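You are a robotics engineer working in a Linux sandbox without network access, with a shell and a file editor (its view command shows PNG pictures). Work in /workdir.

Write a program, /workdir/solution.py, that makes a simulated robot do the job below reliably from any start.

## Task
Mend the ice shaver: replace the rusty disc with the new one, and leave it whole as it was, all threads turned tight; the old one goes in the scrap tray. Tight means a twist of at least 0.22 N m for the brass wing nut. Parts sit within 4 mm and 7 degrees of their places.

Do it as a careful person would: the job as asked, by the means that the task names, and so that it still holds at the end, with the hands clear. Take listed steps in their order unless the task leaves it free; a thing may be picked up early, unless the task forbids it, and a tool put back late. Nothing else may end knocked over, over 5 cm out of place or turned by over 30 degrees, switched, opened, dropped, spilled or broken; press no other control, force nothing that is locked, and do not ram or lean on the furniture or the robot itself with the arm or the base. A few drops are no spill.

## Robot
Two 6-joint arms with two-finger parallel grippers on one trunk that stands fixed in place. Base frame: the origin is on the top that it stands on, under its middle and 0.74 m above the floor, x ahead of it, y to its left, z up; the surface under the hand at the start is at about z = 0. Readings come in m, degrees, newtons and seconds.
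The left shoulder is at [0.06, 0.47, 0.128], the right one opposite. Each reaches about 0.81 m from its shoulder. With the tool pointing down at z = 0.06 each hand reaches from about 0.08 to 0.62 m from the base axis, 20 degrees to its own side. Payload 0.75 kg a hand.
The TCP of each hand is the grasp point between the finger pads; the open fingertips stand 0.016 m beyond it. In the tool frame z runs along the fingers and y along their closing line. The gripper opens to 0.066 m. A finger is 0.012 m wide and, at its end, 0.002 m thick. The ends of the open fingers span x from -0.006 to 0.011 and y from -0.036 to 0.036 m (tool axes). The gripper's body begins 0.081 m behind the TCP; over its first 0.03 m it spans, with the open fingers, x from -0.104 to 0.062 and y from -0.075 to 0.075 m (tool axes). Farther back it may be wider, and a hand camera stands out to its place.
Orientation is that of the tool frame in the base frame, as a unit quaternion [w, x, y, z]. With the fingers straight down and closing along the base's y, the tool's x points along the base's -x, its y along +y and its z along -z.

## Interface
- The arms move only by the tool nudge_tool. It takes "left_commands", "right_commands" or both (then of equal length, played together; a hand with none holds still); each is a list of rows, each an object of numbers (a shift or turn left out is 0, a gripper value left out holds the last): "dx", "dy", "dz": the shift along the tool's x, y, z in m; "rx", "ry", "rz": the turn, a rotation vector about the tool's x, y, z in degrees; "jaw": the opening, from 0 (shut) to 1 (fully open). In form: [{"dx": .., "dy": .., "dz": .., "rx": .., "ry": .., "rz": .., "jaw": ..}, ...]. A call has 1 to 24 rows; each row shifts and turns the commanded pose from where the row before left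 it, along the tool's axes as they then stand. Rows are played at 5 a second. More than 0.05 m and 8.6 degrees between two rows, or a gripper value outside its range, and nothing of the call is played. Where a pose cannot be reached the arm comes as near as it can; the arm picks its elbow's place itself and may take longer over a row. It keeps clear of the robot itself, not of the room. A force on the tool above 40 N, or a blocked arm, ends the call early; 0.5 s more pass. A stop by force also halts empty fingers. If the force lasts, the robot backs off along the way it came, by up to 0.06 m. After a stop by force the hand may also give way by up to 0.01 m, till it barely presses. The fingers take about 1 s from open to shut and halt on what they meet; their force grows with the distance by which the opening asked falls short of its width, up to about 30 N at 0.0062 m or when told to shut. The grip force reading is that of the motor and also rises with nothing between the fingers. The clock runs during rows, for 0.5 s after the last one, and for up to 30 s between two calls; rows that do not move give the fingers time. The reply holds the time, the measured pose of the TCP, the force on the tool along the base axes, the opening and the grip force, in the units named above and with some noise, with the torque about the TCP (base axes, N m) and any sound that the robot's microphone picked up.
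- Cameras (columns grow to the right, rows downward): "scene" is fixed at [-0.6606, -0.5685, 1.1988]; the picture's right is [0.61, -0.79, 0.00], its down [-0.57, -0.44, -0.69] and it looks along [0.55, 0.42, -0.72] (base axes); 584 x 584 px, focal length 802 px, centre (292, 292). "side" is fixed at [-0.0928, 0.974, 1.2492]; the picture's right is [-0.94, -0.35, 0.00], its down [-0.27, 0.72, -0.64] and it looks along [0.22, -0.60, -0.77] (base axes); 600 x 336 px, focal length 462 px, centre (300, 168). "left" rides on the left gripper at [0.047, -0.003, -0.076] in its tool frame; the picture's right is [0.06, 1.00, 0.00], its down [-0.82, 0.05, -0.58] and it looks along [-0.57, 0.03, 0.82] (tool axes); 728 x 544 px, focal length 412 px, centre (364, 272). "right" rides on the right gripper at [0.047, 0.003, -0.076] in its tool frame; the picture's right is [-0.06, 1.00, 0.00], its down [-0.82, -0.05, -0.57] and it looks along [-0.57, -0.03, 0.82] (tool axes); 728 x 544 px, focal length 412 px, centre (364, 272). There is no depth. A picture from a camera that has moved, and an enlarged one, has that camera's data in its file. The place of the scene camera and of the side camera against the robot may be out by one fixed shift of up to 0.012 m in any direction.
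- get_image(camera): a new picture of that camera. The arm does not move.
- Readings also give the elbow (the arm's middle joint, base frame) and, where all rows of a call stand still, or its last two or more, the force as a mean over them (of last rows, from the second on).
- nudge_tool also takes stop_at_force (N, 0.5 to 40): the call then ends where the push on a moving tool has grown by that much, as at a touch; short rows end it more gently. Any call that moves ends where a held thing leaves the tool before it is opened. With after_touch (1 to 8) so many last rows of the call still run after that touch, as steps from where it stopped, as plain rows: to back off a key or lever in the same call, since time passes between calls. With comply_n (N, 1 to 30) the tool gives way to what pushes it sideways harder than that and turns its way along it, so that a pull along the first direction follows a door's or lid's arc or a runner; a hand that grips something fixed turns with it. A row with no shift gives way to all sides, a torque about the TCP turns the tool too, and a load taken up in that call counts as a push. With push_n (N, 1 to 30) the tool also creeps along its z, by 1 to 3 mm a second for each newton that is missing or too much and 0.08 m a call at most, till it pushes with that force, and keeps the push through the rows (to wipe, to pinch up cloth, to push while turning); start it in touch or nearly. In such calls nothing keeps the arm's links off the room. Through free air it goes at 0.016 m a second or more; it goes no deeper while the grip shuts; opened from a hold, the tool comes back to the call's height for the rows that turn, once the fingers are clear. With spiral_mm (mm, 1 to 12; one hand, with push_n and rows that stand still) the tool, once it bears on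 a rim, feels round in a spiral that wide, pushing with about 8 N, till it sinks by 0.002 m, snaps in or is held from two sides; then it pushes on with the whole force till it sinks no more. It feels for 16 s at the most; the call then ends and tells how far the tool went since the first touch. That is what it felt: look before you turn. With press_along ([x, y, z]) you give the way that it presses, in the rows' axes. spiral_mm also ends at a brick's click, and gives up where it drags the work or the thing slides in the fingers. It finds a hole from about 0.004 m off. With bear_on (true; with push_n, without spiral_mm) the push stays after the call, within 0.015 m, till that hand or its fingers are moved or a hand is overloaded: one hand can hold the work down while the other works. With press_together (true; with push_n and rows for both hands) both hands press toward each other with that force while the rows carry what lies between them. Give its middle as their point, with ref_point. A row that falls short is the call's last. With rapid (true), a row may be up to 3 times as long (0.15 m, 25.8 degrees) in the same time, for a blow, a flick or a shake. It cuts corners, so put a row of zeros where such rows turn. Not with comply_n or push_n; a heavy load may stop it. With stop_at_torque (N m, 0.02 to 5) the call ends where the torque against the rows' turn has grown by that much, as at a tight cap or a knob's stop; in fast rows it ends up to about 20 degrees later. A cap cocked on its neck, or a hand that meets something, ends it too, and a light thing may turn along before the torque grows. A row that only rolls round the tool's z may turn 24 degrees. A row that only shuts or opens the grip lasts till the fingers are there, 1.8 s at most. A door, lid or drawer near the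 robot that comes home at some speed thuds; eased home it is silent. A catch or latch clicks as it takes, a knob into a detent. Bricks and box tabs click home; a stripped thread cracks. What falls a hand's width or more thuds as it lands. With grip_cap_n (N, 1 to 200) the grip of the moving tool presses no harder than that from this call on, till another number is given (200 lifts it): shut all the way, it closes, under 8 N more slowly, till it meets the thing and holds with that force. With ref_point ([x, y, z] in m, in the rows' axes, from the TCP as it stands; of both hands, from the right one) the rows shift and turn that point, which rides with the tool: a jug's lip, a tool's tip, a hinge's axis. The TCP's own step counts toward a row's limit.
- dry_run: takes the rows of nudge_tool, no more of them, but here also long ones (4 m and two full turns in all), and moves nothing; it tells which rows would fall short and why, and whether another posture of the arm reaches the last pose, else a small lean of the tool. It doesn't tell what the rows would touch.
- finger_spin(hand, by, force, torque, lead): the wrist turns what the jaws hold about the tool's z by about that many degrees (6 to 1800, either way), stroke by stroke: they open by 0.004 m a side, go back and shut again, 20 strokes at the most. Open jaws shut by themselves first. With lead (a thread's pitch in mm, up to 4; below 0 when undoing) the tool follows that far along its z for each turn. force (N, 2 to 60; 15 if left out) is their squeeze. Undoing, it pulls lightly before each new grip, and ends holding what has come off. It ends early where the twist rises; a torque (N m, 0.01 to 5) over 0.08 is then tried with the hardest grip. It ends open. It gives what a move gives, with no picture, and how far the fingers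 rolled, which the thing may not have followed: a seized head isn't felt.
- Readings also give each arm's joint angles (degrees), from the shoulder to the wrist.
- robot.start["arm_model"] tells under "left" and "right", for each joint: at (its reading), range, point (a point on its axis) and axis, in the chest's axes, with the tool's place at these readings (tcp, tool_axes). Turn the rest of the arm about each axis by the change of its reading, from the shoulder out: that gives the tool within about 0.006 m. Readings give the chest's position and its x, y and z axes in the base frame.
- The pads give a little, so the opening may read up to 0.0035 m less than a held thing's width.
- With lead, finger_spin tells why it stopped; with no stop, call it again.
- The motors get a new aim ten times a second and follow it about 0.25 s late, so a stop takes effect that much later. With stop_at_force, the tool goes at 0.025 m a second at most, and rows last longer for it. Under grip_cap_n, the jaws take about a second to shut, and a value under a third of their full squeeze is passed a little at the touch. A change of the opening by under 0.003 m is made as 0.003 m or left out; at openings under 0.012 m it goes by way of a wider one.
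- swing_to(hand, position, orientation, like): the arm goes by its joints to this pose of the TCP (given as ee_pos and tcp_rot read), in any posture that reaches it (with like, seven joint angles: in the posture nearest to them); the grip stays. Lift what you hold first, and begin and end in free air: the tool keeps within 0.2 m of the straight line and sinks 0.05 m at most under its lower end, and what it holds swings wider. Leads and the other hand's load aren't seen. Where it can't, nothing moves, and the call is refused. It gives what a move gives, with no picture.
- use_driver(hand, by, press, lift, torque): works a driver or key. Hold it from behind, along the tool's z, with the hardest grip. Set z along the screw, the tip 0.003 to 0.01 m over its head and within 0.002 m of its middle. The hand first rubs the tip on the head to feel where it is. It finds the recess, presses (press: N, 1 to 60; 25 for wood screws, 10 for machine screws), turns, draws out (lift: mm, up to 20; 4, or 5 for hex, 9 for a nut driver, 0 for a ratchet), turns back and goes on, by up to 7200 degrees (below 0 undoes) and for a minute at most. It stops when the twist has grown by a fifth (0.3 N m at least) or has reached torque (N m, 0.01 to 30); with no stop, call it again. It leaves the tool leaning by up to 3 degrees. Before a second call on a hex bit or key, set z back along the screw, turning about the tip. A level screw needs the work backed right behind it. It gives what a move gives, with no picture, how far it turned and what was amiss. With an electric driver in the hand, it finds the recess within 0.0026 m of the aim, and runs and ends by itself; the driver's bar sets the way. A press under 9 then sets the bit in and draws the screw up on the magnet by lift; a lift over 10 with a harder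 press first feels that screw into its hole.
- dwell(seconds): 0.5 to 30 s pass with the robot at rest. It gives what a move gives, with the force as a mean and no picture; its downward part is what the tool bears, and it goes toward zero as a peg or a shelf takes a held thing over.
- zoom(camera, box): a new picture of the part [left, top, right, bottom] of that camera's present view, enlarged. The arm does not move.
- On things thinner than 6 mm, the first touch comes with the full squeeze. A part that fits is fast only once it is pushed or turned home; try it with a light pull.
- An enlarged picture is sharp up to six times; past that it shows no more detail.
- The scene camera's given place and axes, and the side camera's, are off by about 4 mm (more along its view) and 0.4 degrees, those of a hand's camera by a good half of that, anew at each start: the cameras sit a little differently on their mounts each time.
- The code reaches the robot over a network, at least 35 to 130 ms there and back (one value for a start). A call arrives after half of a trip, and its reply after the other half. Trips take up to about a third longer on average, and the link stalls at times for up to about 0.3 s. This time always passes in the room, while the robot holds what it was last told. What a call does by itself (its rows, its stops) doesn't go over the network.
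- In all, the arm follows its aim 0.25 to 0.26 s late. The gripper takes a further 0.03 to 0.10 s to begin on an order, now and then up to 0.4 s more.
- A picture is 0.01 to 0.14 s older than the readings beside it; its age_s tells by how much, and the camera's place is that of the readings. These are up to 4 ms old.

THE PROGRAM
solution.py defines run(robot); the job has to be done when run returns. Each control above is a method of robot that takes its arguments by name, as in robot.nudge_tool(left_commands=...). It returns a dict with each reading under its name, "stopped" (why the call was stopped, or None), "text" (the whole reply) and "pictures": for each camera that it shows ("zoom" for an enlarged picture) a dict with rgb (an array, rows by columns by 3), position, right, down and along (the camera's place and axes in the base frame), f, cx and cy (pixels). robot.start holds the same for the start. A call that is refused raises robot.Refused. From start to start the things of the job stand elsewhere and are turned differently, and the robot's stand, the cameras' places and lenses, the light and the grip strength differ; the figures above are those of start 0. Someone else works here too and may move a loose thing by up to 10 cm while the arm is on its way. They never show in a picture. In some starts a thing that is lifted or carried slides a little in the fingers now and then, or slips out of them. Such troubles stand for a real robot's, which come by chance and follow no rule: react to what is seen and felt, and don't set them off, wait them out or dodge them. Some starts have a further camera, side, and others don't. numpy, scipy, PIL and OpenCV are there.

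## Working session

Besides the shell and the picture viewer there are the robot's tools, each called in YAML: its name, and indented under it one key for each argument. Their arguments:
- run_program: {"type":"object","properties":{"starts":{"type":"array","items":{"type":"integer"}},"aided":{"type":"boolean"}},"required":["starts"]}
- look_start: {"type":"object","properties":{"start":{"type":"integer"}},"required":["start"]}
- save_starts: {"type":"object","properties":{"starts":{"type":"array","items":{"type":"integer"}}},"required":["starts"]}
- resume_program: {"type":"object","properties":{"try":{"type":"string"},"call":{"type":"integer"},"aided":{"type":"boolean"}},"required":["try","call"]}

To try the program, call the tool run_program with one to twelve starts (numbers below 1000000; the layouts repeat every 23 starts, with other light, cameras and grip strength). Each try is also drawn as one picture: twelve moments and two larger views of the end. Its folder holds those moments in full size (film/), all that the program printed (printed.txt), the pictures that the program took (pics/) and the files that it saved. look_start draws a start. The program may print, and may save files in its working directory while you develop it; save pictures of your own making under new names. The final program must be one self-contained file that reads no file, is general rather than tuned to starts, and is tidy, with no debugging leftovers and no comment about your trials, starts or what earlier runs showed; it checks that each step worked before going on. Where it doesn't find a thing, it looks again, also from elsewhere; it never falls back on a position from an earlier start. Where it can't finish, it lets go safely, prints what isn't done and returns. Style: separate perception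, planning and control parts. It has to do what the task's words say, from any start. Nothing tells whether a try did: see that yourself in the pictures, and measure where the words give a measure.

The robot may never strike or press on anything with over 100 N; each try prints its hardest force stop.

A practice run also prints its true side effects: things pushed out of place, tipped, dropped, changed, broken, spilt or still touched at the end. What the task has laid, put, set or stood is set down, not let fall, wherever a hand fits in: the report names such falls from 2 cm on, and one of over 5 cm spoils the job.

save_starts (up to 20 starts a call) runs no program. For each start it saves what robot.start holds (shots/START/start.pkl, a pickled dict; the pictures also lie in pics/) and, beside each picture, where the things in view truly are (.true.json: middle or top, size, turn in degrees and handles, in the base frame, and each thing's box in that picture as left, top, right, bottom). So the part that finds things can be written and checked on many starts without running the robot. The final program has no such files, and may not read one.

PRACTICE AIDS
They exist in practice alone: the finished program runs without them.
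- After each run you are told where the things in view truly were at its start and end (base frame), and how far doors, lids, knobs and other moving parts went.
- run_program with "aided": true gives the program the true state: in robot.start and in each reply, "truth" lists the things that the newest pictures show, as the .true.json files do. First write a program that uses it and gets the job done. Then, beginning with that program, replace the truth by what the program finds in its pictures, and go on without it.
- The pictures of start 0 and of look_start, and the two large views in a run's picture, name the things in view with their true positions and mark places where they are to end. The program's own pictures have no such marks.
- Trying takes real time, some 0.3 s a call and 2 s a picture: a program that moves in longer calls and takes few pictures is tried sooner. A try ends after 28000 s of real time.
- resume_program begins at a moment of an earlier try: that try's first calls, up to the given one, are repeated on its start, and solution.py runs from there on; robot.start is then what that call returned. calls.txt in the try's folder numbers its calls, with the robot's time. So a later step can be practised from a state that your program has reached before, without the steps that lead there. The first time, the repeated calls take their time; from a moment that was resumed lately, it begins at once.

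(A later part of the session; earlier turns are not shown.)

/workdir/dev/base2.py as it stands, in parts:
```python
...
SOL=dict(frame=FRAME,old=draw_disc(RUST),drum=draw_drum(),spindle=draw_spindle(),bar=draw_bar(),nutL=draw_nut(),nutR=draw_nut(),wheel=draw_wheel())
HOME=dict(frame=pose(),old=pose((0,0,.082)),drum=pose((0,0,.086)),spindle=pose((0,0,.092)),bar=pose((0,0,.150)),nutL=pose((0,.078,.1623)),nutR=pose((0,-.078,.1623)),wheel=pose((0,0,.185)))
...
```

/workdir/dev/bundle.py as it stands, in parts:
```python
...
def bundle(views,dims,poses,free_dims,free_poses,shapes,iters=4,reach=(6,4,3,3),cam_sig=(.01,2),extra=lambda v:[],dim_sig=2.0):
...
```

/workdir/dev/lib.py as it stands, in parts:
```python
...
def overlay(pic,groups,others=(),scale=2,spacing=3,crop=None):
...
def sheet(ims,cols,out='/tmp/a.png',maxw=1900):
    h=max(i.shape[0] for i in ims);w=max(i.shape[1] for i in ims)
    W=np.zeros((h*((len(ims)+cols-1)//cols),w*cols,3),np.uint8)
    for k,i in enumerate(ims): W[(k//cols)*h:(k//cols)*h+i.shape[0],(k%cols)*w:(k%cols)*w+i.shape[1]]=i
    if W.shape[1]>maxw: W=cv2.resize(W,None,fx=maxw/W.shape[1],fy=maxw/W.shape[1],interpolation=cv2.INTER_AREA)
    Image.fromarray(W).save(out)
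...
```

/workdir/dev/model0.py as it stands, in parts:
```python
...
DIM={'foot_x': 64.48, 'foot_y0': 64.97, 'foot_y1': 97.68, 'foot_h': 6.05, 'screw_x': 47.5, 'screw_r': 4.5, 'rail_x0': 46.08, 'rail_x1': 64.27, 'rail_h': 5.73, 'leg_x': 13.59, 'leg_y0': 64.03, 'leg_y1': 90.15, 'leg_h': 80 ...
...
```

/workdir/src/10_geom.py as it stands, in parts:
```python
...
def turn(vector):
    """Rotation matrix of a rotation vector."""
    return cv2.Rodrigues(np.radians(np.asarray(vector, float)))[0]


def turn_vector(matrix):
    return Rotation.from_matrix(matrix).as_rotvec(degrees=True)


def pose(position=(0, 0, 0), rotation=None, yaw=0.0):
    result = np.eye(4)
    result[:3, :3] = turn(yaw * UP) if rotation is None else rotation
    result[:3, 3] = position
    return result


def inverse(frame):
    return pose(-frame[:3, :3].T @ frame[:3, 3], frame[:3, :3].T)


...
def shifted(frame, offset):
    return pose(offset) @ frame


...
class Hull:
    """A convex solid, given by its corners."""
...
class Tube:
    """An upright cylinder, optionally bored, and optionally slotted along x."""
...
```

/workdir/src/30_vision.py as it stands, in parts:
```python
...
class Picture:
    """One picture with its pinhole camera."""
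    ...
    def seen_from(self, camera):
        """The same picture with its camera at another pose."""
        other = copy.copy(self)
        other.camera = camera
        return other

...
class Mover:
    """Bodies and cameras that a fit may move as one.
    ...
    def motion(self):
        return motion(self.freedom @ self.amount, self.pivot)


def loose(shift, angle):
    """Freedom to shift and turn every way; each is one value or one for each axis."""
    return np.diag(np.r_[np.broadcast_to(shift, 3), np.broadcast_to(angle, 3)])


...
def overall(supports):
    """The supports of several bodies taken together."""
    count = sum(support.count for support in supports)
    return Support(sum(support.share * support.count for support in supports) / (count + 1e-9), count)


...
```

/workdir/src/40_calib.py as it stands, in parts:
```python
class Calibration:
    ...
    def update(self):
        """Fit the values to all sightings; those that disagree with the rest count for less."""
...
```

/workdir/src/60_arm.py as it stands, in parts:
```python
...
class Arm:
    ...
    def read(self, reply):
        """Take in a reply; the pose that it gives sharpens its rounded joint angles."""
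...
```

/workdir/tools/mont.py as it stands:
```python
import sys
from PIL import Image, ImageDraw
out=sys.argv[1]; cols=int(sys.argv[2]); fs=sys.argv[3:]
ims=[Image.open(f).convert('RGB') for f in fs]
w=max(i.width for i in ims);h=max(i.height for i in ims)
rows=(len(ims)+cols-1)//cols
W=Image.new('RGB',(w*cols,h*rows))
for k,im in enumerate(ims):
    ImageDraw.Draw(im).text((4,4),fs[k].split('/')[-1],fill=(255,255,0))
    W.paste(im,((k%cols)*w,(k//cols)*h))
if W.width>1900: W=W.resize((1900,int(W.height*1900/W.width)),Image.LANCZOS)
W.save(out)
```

View /tmp/m.png

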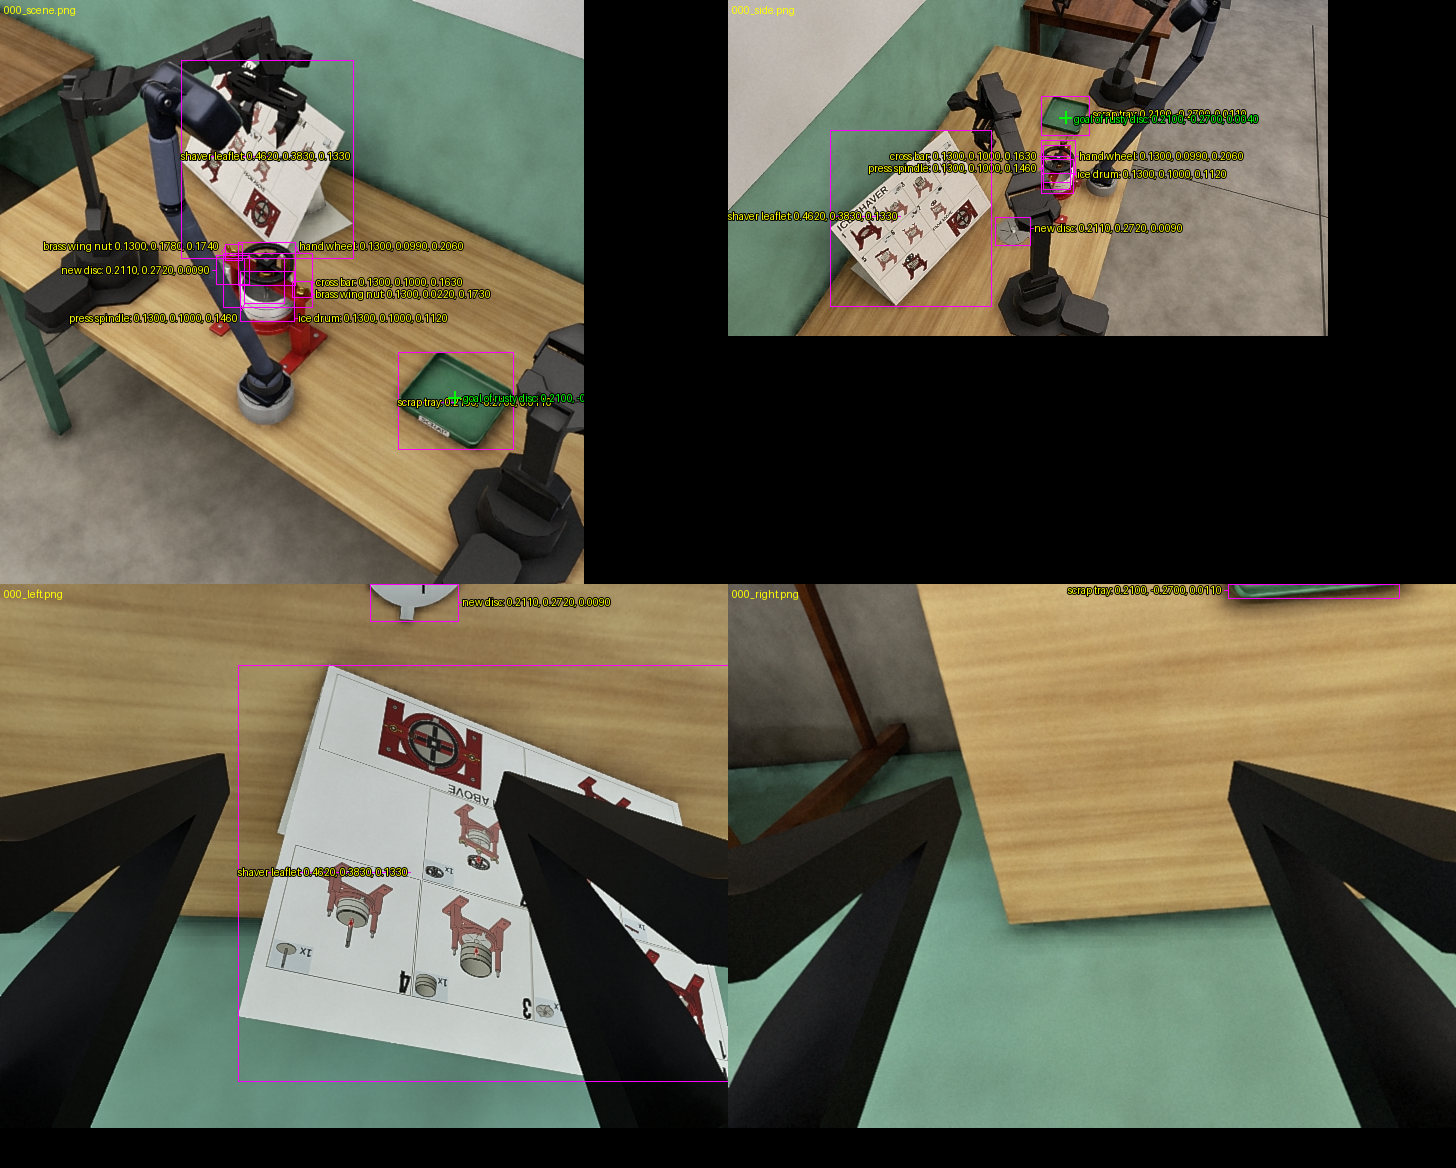

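```bash
cd /workdir/runs/015_start3; python3 ../../tools/mont.py /tmp/m.png 3 v20_di0.png v21_di0R.png v22_di1.png v23_di2.png v24_di2R.png v25_di3R.png; python3 ../../tools/mont.py /tmp/m2.png 3 v05_bar2R.png v06_bar3.png v07_bar3R.png v09_sp0.png v12_sp2.png v13_sp2R.png v15_dr0.png v17_dr2.png v18_dr2R.png
```

```text
(no output)
```

View /tmp/m.png

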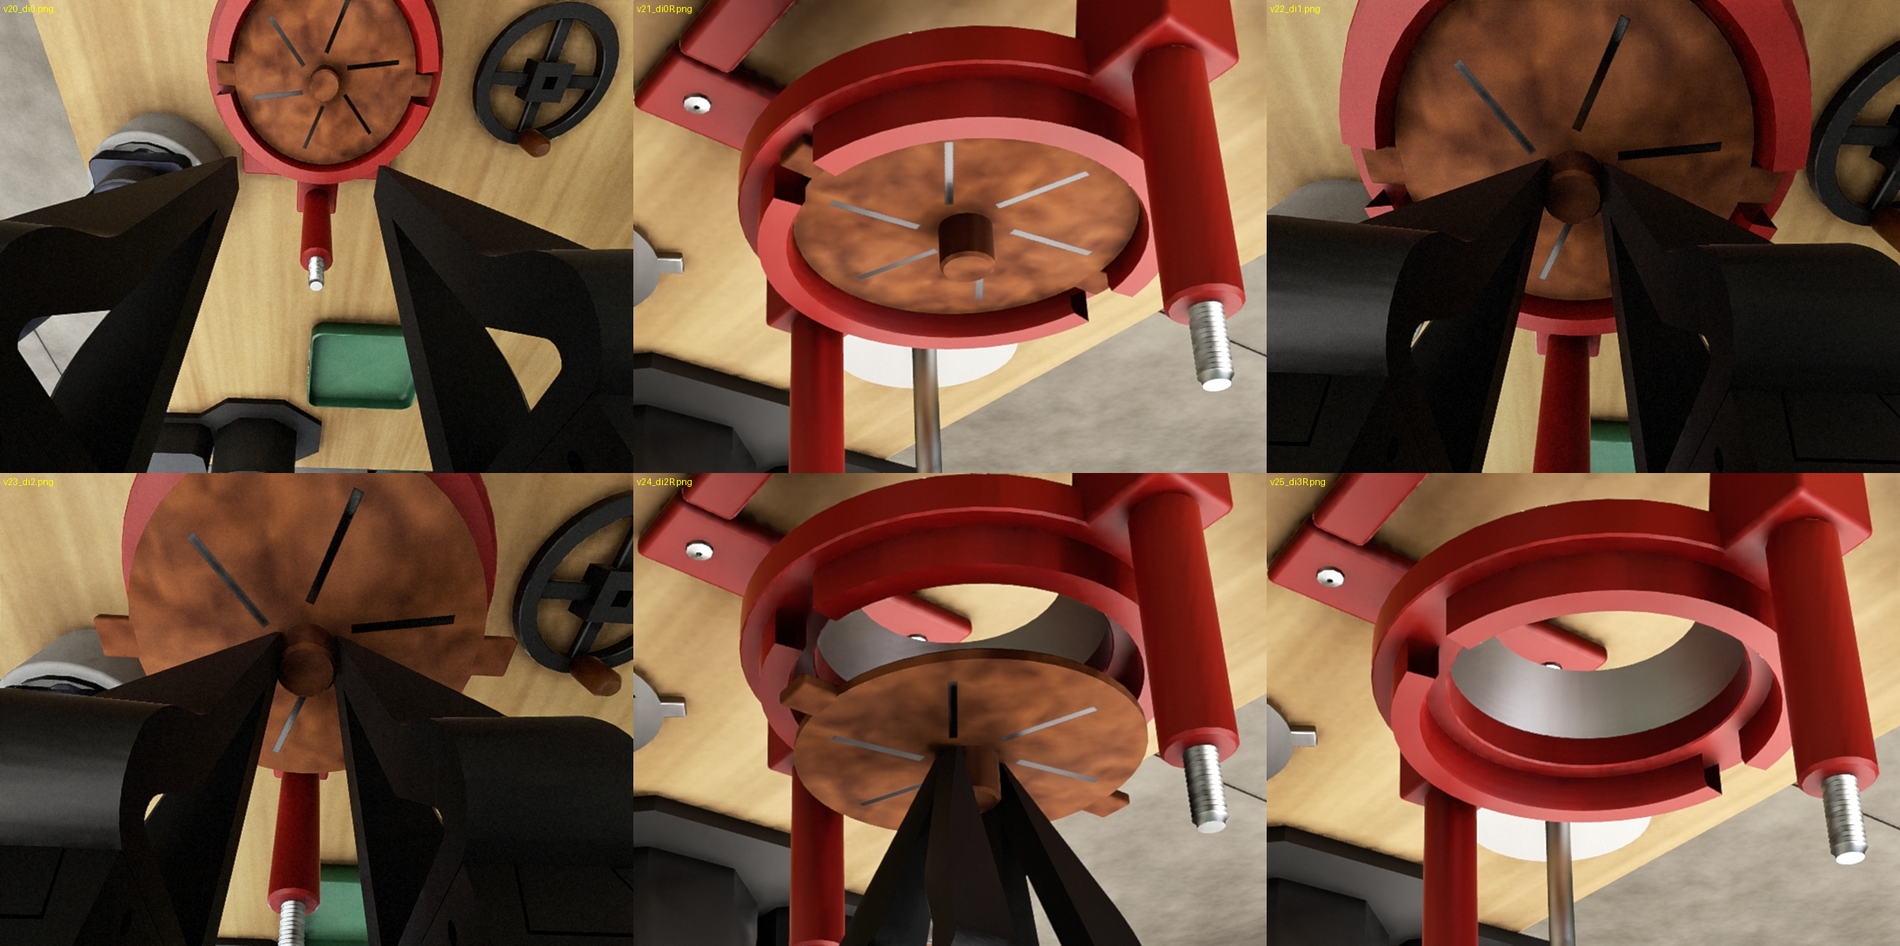

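View /tmp/m2.png

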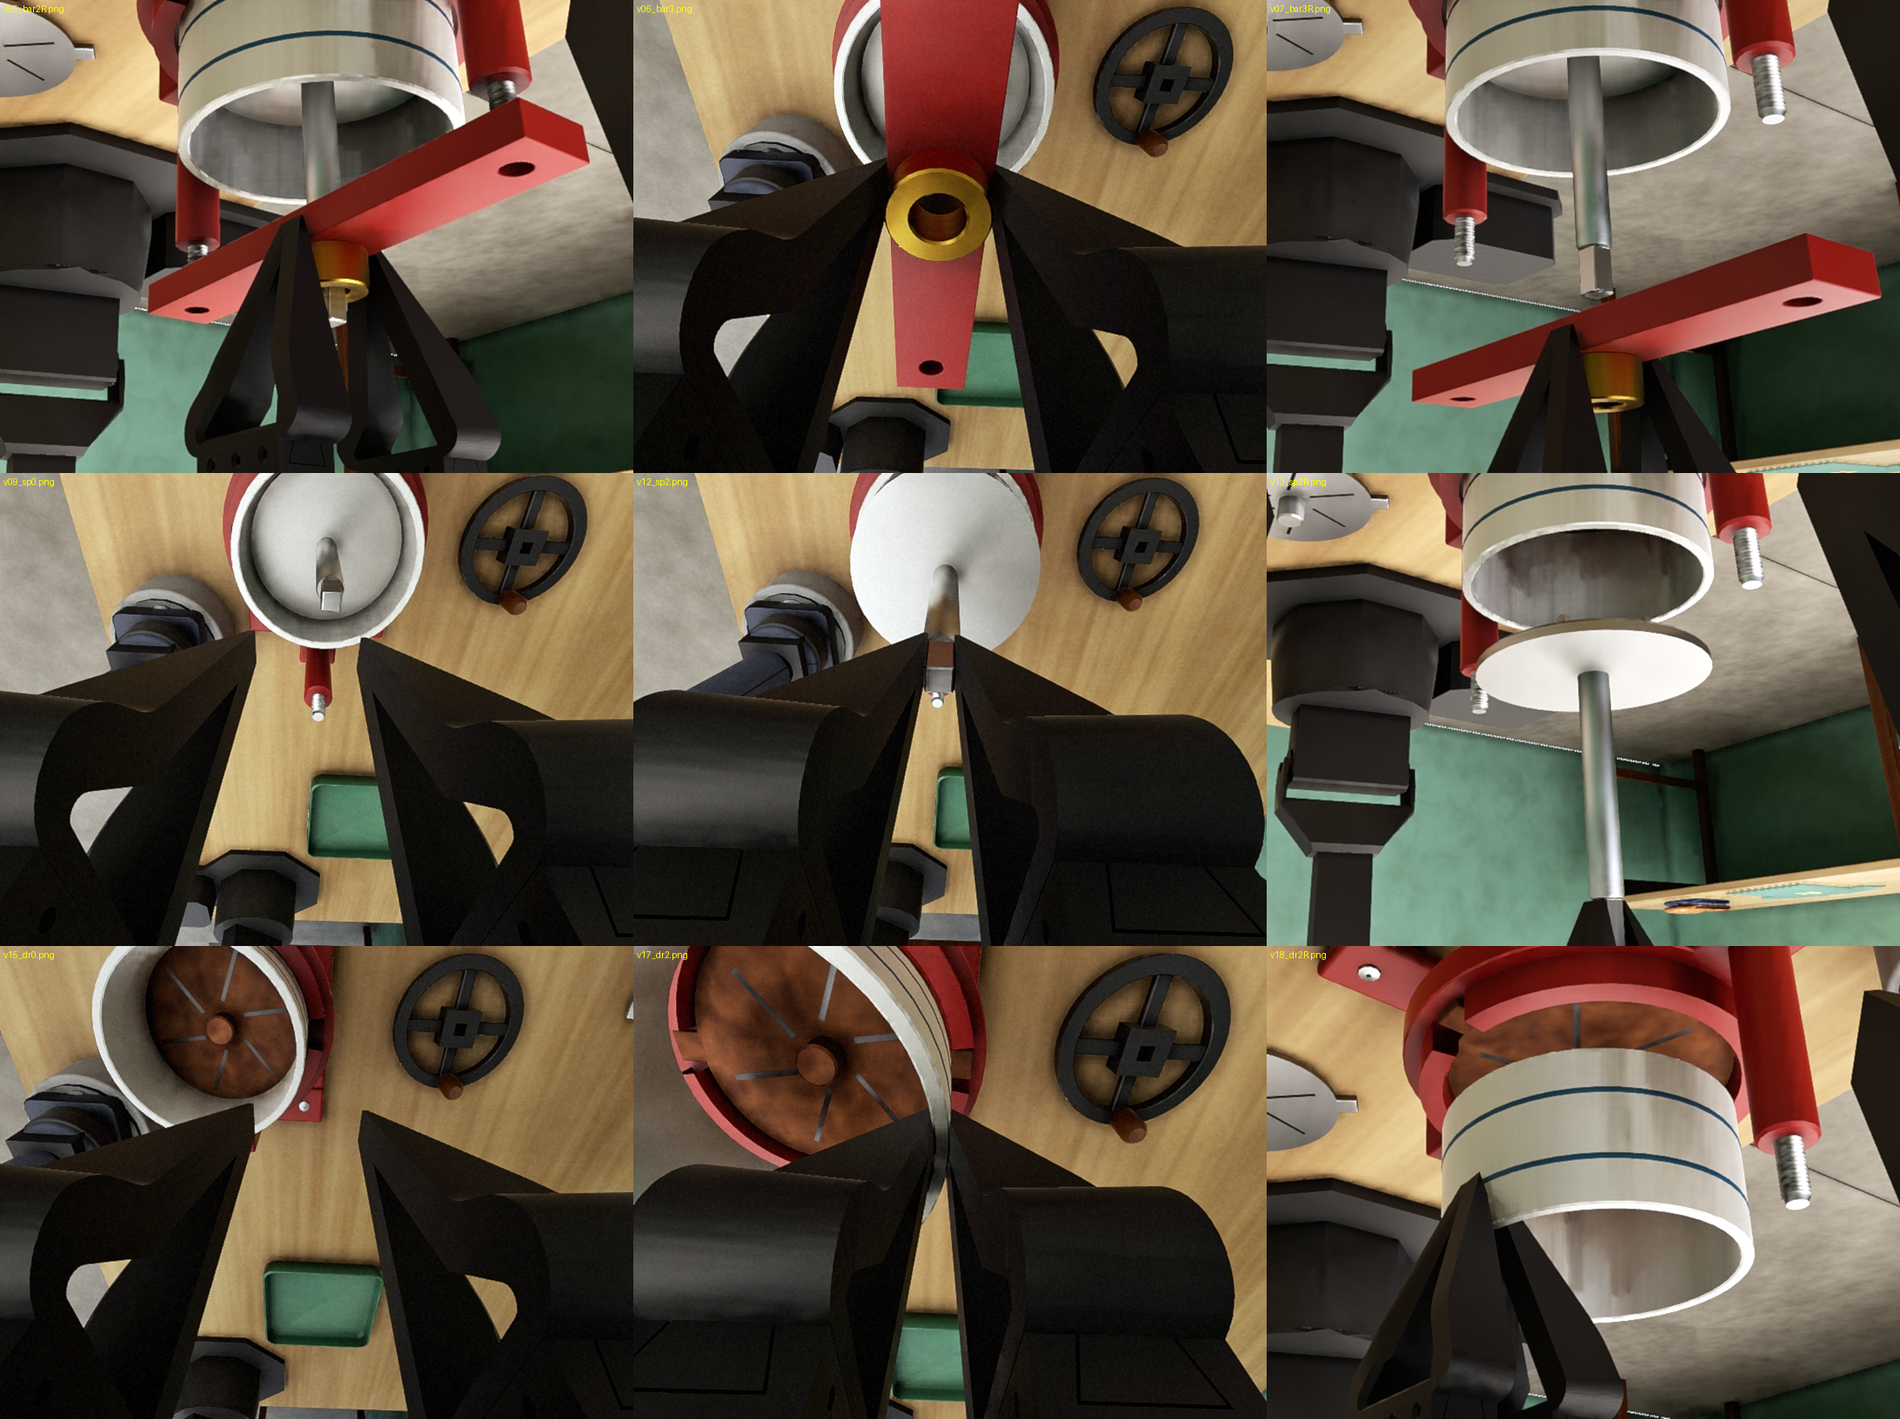

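```bash
cd /workdir; cat > dev/fit1.py <<'EOF'
exec(open('/workdir/dev/base2.py').read())
exec(open('/workdir/dev/bundle.py').read())
def load(run):
    out={}
    for d in pickle.load(open(f'/workdir/runs/{run}/shots.pkl','rb')):
        p=Picture.__new__(Picture); p.rgb=d['rgb'].astype(np.float32); p.focal=d['focal']; p.centre=d['centre']; p.camera=d['camera']; p.size=np.array(p.rgb.shape[1::-1]); p._blurred={}
        d['pic']=p; out[d['tag']]=d
    return out
def fing(d): return [Body(FINGERS[s],d['tool']@pose((0,s*d['width']/2,0))) for s in SIDES]
EOF
cat > /tmp/t.py <<'EOF'
exec(open('/workdir/dev/fit1.py').read())
for r in ('010_start3','011_start3','012_start3','013_start3','014_start3','015_start3'):
    try: print(r,[(k,round(d['focal'])) for k,d in load(r).items()])
    except Exception as e: print(r,e)
D=load('015_start3'); ims=[]
for t in ('di0','di0R','di1','di3R'):
    d=D[t]; B=[Body(FRAME,pose())]+([Body(SOL['old'],HOME['old'])] if t!='di3R' else [])
    sc={i:b for i,b in enumerate(B+fing(d))}
    mv=Mover(d['pic'].eye,loose(.003,.5),pictures=[d['pic']]); print(fit([d['pic']],sc,[0],[mv],8),mv.amount)
    ims.append(overlay(d['pic'].seen_from(mv.motion@d['pic'].camera),B,fing(d),1.3))
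sheet(ims,2)
EOF
python3 /tmp/t.py
```

```text
010_start3 [('hover', 412), ('hoverR', 1034), ('down', 412), ('downR', 1655), ('shut', 412), ('shutR', 1655), ('lift', 412), ('liftR', 1369), ('carryR', 865), ('put', 412), ('put2', 412)]
011_start3 [('side', 412), ('down', 412), ('downR', 2290), ('shut', 412), ('shutR', 2290), ('t90', 412), ('open0', 2290), ('open1', 2290), ('open2', 2290), ('open3', 2290), ('open4', 2290), ('open5', 2290), ('end', 412), ('endR', 2290)]
012_start3 [('pull0', 2290), ('pull1', 2290), ('pull2', 2290), ('pull3', 2290), ('pull4', 2290), ('pull5', 2290), ('up', 412), ('upR', 2290), ('upRz', 2290)]
013_start3 [('on', 2290), ('pull', 2290), ('t0', 876), ('t3', 876), ('t6', 877), ('t9', 878), ('t12', 877), ('t15', 882), ('t18', 896), ('t21', 902), ('end', 902)]
014_start3 [(' nut_p', 412), ('nutR', 2289), ('bar0', 412), ('bar0R', 1076), ('bar1', 412), ('bar1R', 1076), ('bar2R', 1076), ('bar3', 412), ('bar3R', 1064)]
015_start3 [('bar0', 412), ('bar0R', 1076), ('bar1', 412), ('bar1R', 1076), ('bar2R', 1076), ('bar3', 412), ('bar3R', 1064), ('bar_p', 412), ('sp0', 412), ('sp0R', 1102), ('sp1', 412), ('sp2', 412), ('sp2R', 936), ('ndle_p', 412), ('dr0', 412), ('dr1', 412), ('dr2', 412), ('dr2R', 1132), ('drum_p', 412), ('di0', 412), ('di0R', 1372), ('di1', 412), ('di2', 412), ('di2R', 1351), ('di3R', 1372)]
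{0: Support(share=np.float64(0.9238050323047743), count=np.float64(308.59548869632755))} [-0.11 -0.18 -0.04  0.08 -0.15  0.12]
{0: Support(share=np.float64(0.2996677777106557), count=np.float64(875.5501737134567))} [ 0.07 -0.02  0.09  0.57 -1.18  0.09]
{0: Support(share=np.float64(0.8446207304872714), count=np.float64(289.89028315286293))} [-0.01 -0.26 -0.02  0.37 -0.04  0.07]
{0: Support(share=np.float64(0.2981670985228784), count=np.float64(1089.897575149474))} [-1.18 -0.42 -0.45  0.80 -1.20 -1.20]
```

View /tmp/a.png

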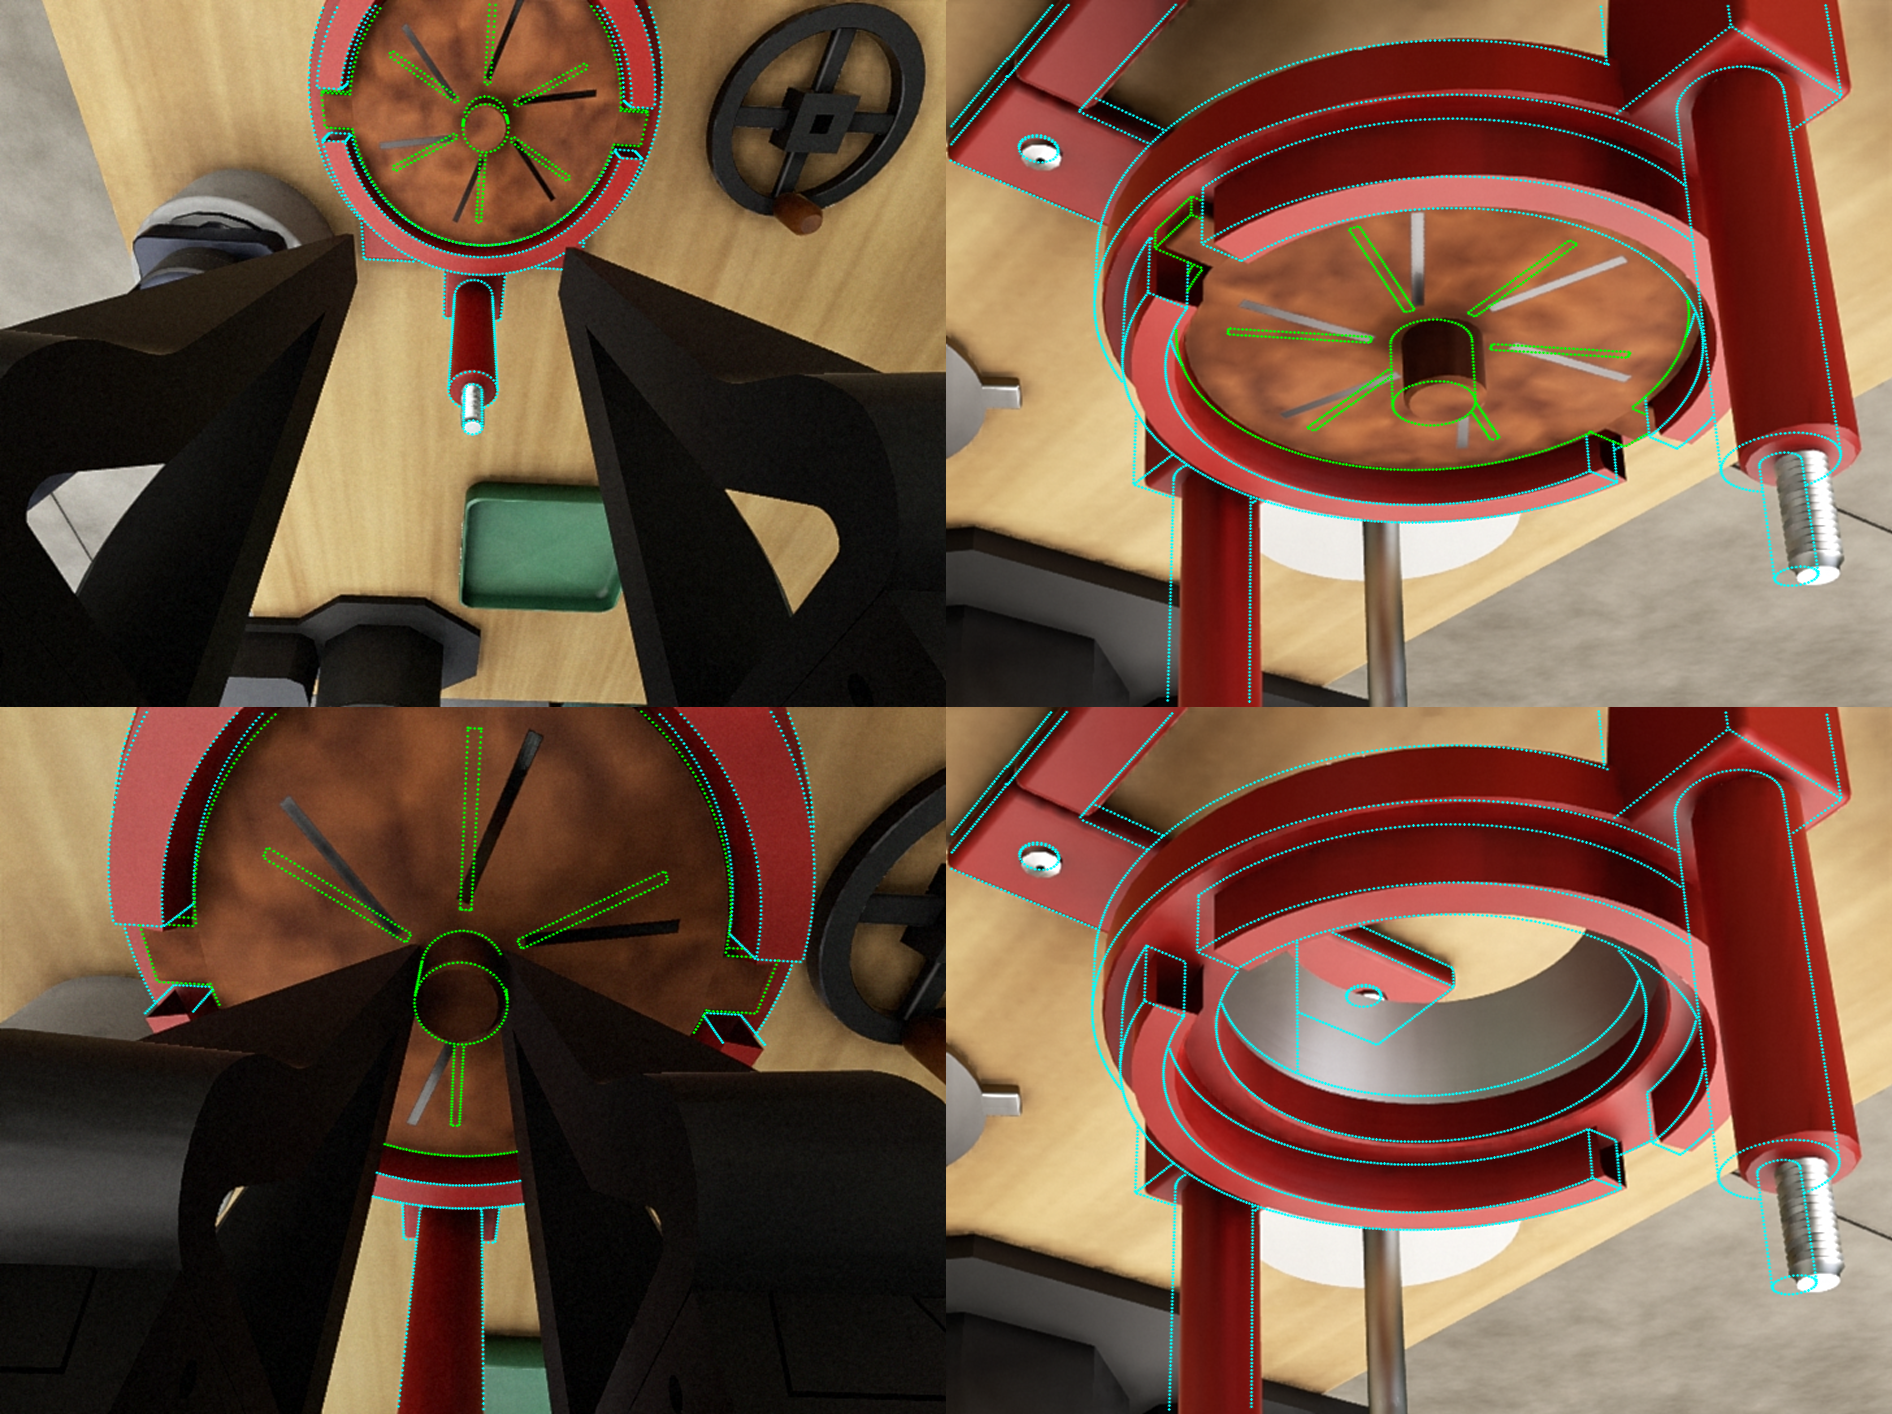

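```bash
cd /workdir; cat > dev/model1.py <<'EOF'
exec(open('/workdir/dev/model0.py').read())
DIM.update(stud_r=3.9,stud_z=169,tip_r=3.0,tip_z=171,hole_r=5,cut_a=22,cut_o=3.8,cut0=12,cut1=39,chute_z=45,chute_r=42,spike_r=30,ring_z1=82,wall_z=94,post_z=150)
_shapes0=shapes
def shapes(d):
    S=_shapes0(d)
    class N: pass
    n=N(); n.__dict__.update({k:v*MM for k,v in d.items()})
    S['frame']+=[Tube(n.chute_r+0.001,n.chute_z,n.ring_z0,STEEL,inner=n.chute_r)]+[Tube(n.tip_r,n.stud_z,n.tip_z,STEEL,at=(0,s*n.post_y)) for s in SIDES]
    S['bar']=S['bar'][:2]+[Tube(n.hole_r,n.bar_h-1e-4,n.bar_h+1e-4,HOLE,at=(0,s*n.post_y)) for s in(-1,1)]
    for name,mat in(('new',STEEL),('old',RUST)):
        S[name]=S[name][:4]+[Hull(box((n.cut0,n.cut1),(n.cut_o-n.cut_w,n.cut_o+n.cut_w),(n.disc_h-1e-3,n.disc_h+1e-4),HOLE).corners@turn((d['cut_a']+60*k)*UP).T,HOLE) for k in range(6)]
    return S
EOF
cat > /tmp/t.py <<'EOF'
exec(open('/workdir/dev/fit1.py').read()); exec(open('/workdir/dev/model1.py').read())
D=load('015_start3'); ims=[]
DIM.update(cut_a=0,cut_o=6.5,cut0=12,cut1=40)
S=shapes(DIM)
for t in ('di0','di0R','di1','di3R'):
    d=D[t]; B=[Body(S['frame'],pose())]+([Body(S['old'],HOME['old'])] if t!='di3R' else [])
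    sc={i:b for i,b in enumerate(B+fing(d))}
    mv=Mover(d['pic'].eye,loose(.003,.5),pictures=[d['pic']]); print(fit([d['pic']],sc,[0],[mv],32 if 'R' in t else 8),mv.amount)
    ims.append(overlay(d['pic'].seen_from(mv.motion@d['pic'].camera),B,fing(d),1.3))
sheet(ims,2)
EOF
python3 /tmp/t.py
```

```text
{0: Support(share=np.float64(0.9001352238066366), count=np.float64(308.9509917513731))} [-0.13 -0.17  0.04  0.07 -0.17  0.12]
{0: Support(share=np.float64(0.7155464932876104), count=np.float64(937.6068941846363))} [ 1.06  1.05 -0.02 -0.22 -0.22  0.08]
{0: Support(share=np.float64(0.8433639746052234), count=np.float64(285.7454541411571))} [-0.01 -0.26  0.08  0.41 -0.04  0.07]
{0: Support(share=np.float64(0.6065265977676831), count=np.float64(1255.2781177449847))} [ 1.04  1.06 -0.02 -0.25 -0.23  0.06]
```

View /tmp/a.png

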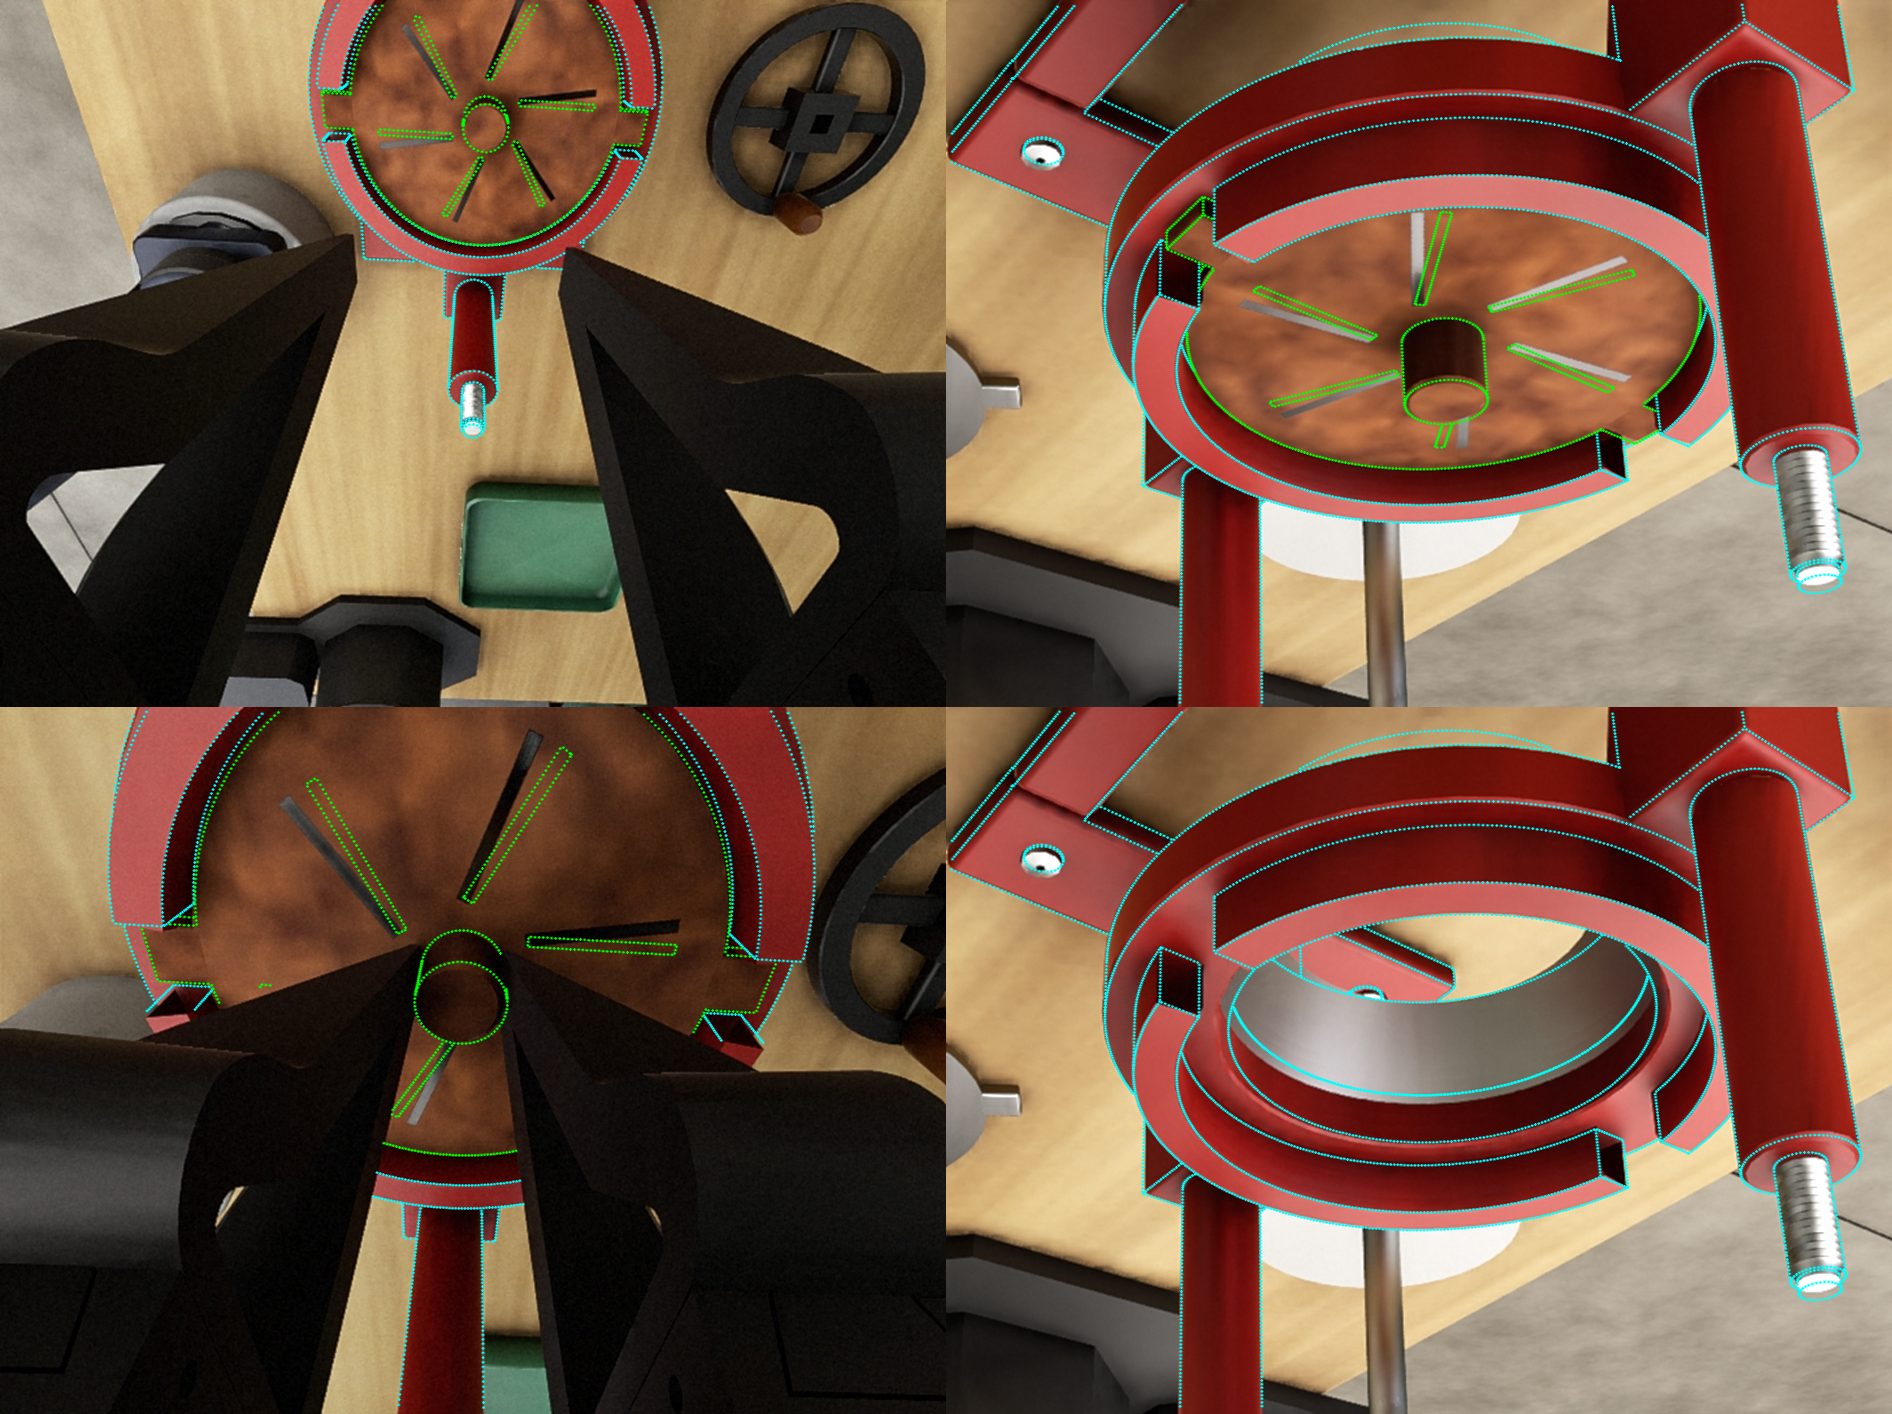

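```bash
cd /workdir; cat > /tmp/t.py <<'EOF'
exec(open('/workdir/dev/fit1.py').read()); exec(open('/workdir/dev/model1.py').read())
D=load('015_start3'); ims=[]
DIM.update(cut_a=8.5,cut_o=4,cut0=13,cut1=40.5,ring_ri=44,chute_r=44,chute_z=62,stud_z=167.5,tip_z=169)
S=shapes(DIM)
poses={'frame':pose(),'old':HOME['old'].copy(),'drum':HOME['drum'].copy(),'spindle':HOME['spindle'].copy(),'bar':HOME['bar'].copy()}
def held(tag,ref,name): return D[tag]['tool']@inverse(D[ref]['tool'])@HOME[name]
poses.update(bar2=held('bar2R','bar1','bar'),bar3=held('bar3','bar1','bar'),sp2=held('sp2','sp1','spindle'),dr2=held('dr2','dr1','drum'),di2=held('di2','di1','old'))
F=('frame','frame');O=('old','old');Dr=('drum','drum');Sp=('spindle','spindle');Ba=('bar','bar')
spec={'bar0':[F,O,Dr,Sp,Ba],'bar0R':[F,O,Dr,Sp,Ba],'bar1':[F,O,Dr,Sp,Ba],'bar1R':[F,O,Dr,Sp,Ba],'bar2R':[F,O,Dr,Sp,('bar','bar2')],'bar3':[F,O,Dr,Sp,('bar','bar3')],'bar3R':[F,O,Dr,Sp,('bar','bar3')],
'sp0':[F,O,Dr,Sp],'sp0R':[F,O,Dr,Sp],'sp1':[F,O,Dr,Sp],'sp2':[F,O,Dr,('spindle','sp2')],'sp2R':[F,O,Dr,('spindle','sp2')],'dr0':[F,O,Dr],'dr1':[F,O,Dr],'dr2':[F,O,('drum','dr2')],'dr2R':[F,O,('drum','dr2')],
'di0':[F,O],'di0R':[F,O],'di1':[F,O],'di2':[F,('old','di2')],'di2R':[F,('old','di2')],'di3R':[F]}
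views=[]
for t,parts in spec.items():
    d=D[t]; p=d['pic']
    if 'R' in t: p.camera=shifted(p.camera,np.array([.0031,.0031,0]))
    sc={i:b for i,b in enumerate([Body(S[a],poses[k]) for a,k in parts]+fing(d))}
    mv=Mover(p.eye,loose(.0015,.3),pictures=[p]); sup=fit([p],sc,[i for i,(a,k) in enumerate(parts) if a==k],[mv],10 if 'R' in t else 6); p.camera=mv.motion@p.camera
    print(t,'%.2f'%overall(sup.values()).share,mv.freedom@mv.amount*S6)
    views.append(dict(pic=p,key='R' if 'R' in t else t,parts=parts,d=d,tag=t))
c=[v['pic'].camera for v in views if v['tag']=='di0R'][0]
for v in views:
    if v['key']=='R': v['pic'].camera=c.copy()
fp={k:np.repeat([.002,1],3) for k in('bar2','bar3','sp2','dr2','di2')}
fp.update({k:np.array([.0007,.0007,1e-5,.1,.1,.5]) for k in('old','drum','spindle','bar')})
free='ring_r ring_z0 ring_z1 ring_ri wall_ri wall_ro wall_z slot stud_r stud_z tip_r tip_z post_r leg_h leg_x leg_y1 drum_ro drum_ri drum_h line1 line2 line_w plate_r plate_z0 plate_z1 rod_r rod_z sq sq_z bar_y bar_x bar_h bush_r bush_ri bush_z hole_r disc_r disc_h tab_x tab_w dk_r dk_h cut0 cut1 cut_w cut_o cut_a'.split()
dims=bundle(views,DIM,poses,free,fp,shapes,iters=6,reach=(12,8,6,4,3,3),cam_sig=(.002,.5),extra=lambda v:fing(v['d']))
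for k in poses: print(k,poses[k][:3,3]*1000,turn_vector(poses[k][:3,:3]))
S=shapes(dims)
pickle.dump((dims,poses,[(v['tag'],v['pic'].camera) for v in views]),open('/tmp/b1.pkl','wb'))
for v in views:
    if v['tag'] in('bar2R','bar3','bar3R','sp0','sp2','sp2R','dr2','dr2R','di2','di2R','di3R','bar0'): ims.append(overlay(v['pic'],[Body(S[a],poses[k]) for a,k in v['parts']],fing(v['d']),1.3))
sheet(ims[:6],2,'/tmp/a.png'); sheet(ims[6:],2,'/tmp/b.png')
EOF
time python3 /tmp/t.py
```

```text
bar0 0.87 [-0.07 -0.59  0.37  0.04  0.03  0.07]
bar0R 0.87 [-2.45 -1.77  0.57  0.14 -0.13  0.08]
bar1 0.74 [-0.79 -0.78 -0.10  0.14 -0.42 -0.13]
bar1R 0.86 [-1.85 -1.86  1.21  0.18 -0.21 -0.04]
bar2R 0.87 [-1.79 -1.16  0.33  0.27 -0.21  0.03]
bar3 0.90 [-0.06 -0.12  0.33 -0.06  0.01 -0.00]
bar3R 0.84 [-1.18 -1.08  0.16  0.26 -0.13  0.04]
sp0 0.92 [ 0.07  0.14  0.43 -0.03 -0.02 -0.02]
sp0R 0.84 [-1.09 -0.47 -0.84  0.21 -0.14 -0.00]
sp1 0.89 [ 0.63  0.20  0.16 -0.21  0.13 -0.07]
sp2 0.96 [-0.01 -0.07 -0.18 -0.01 -0.02  0.09]
sp2R 0.88 [-0.71 -0.73 -1.20  0.23 -0.11 -0.01]
dr0 0.76 [ 1.28  0.37  0.43  0.03  0.35  0.22]
dr1 0.67 [-0.31 -0.05  0.87 -0.14 -0.16 -0.01]
dr2 0.61 [ 0.89  1.52 -1.19 -0.57  0.15 -0.38]
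dr2R 0.72 [-1.25  0.00 -0.27 -0.08 -0.18 -0.11]
di0 0.76 [-0.73 -0.45 -0.05  0.01 -0.14  0.18]
di0R 0.65 [ 0.06  0.17  0.07 -0.11 -0.15  0.08]
di1 0.65 [-0.90 -0.68  0.24  0.18 -0.33  0.26]
di2 0.92 [ 0.12 -0.54  0.02 -0.03  0.03 -0.04]
di2R 0.67 [-1.51  0.17 -0.59 -0.07 -0.26 -0.09]
di3R 0.57 [-2.18  0.45 -0.52 -0.08 -0.41 -0.08]
0 support 0.5809457361962931
1 support 0.6770966301539095
2 support 0.7191814728302426
3 support 0.7319944108473958
4 support 0.7261906480311267
5 support 0.7530361407834448
ring_r=66.39(0.04), ring_z0=71.09(0.05), ring_z1=81.73(0.05), ring_ri=44.17(0.06), wall_ri=51.92(0.04), wall_ro=60.15(0.04), wall_z=94.30(0.04), slot=17.31(0.12), stud_r=3.71(0.03), stud_z=167.47(0.07), tip_r=3.70(0.05), tip_z=167.49(0.08), post_r=8.91(0.02), leg_h=81.39(0.08), leg_x=13.59(0.07), leg_y1=89.80(0.08), drum_ro=50.42(0.03), drum_ri=46.21(0.04), drum_h=51.01(0.05), line1=14.42(0.07), line2=36.48(0.06), line_w=1.80(0.05), plate_r=45.29(0.06), plate_z0=6.67(0.21), plate_z1=10.27(0.11), rod_r=5.71(0.03), rod_z=91.79(0.15), sq=3.54(0.04), sq_z=107.87(0.11), bar_y=91.84(0.10), bar_x=14.09(0.03), bar_h=11.36(0.05), bush_r=12.68(0.04), bush_ri=7.05(0.10), bush_z=25.58(0.08), hole_r=4.63(0.07), disc_r=50.37(0.05), disc_h=3.97(0.06), tab_x=60.17(0.08), tab_w=5.66(0.07), dk_r=8.02(0.05), dk_h=17.02(0.14), cut0=12.87(0.14), cut1=41.22(0.14), cut_w=0.01(0.02), cut_o=3.69(0.08), cut_a=9.26(0.17)
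frame [ 0.00  0.00  0.00] [ 0.00  0.00  0.00]
old [-0.20  0.31 82.02] [-0.14 -0.12  0.11]
drum [ 0.65 -0.11 85.99] [-0.29  0.82 -0.14]
spindle [  0.86   0.22  92.00] [ 0.59  0.77 -0.94]
bar [   2.77    0.08  149.96] [-0.14 -0.17  0.24]
bar2 [  2.54  -1.42 164.60] [-0.36 -0.80 -0.01]
bar3 [  2.42  -1.21 209.89] [-0.13  0.17  0.05]
sp2 [ -0.23   0.06 165.74] [-0.30 -0.56  0.70]
dr2 [   1.30    1.30  110.23] [-0.18 -0.30  0.08]
di2 [ -0.12  -0.31 112.21] [-0.66 -0.59  0.75]
real	0m42.955s
user	0m45.347s
sys	0m1.071s
```

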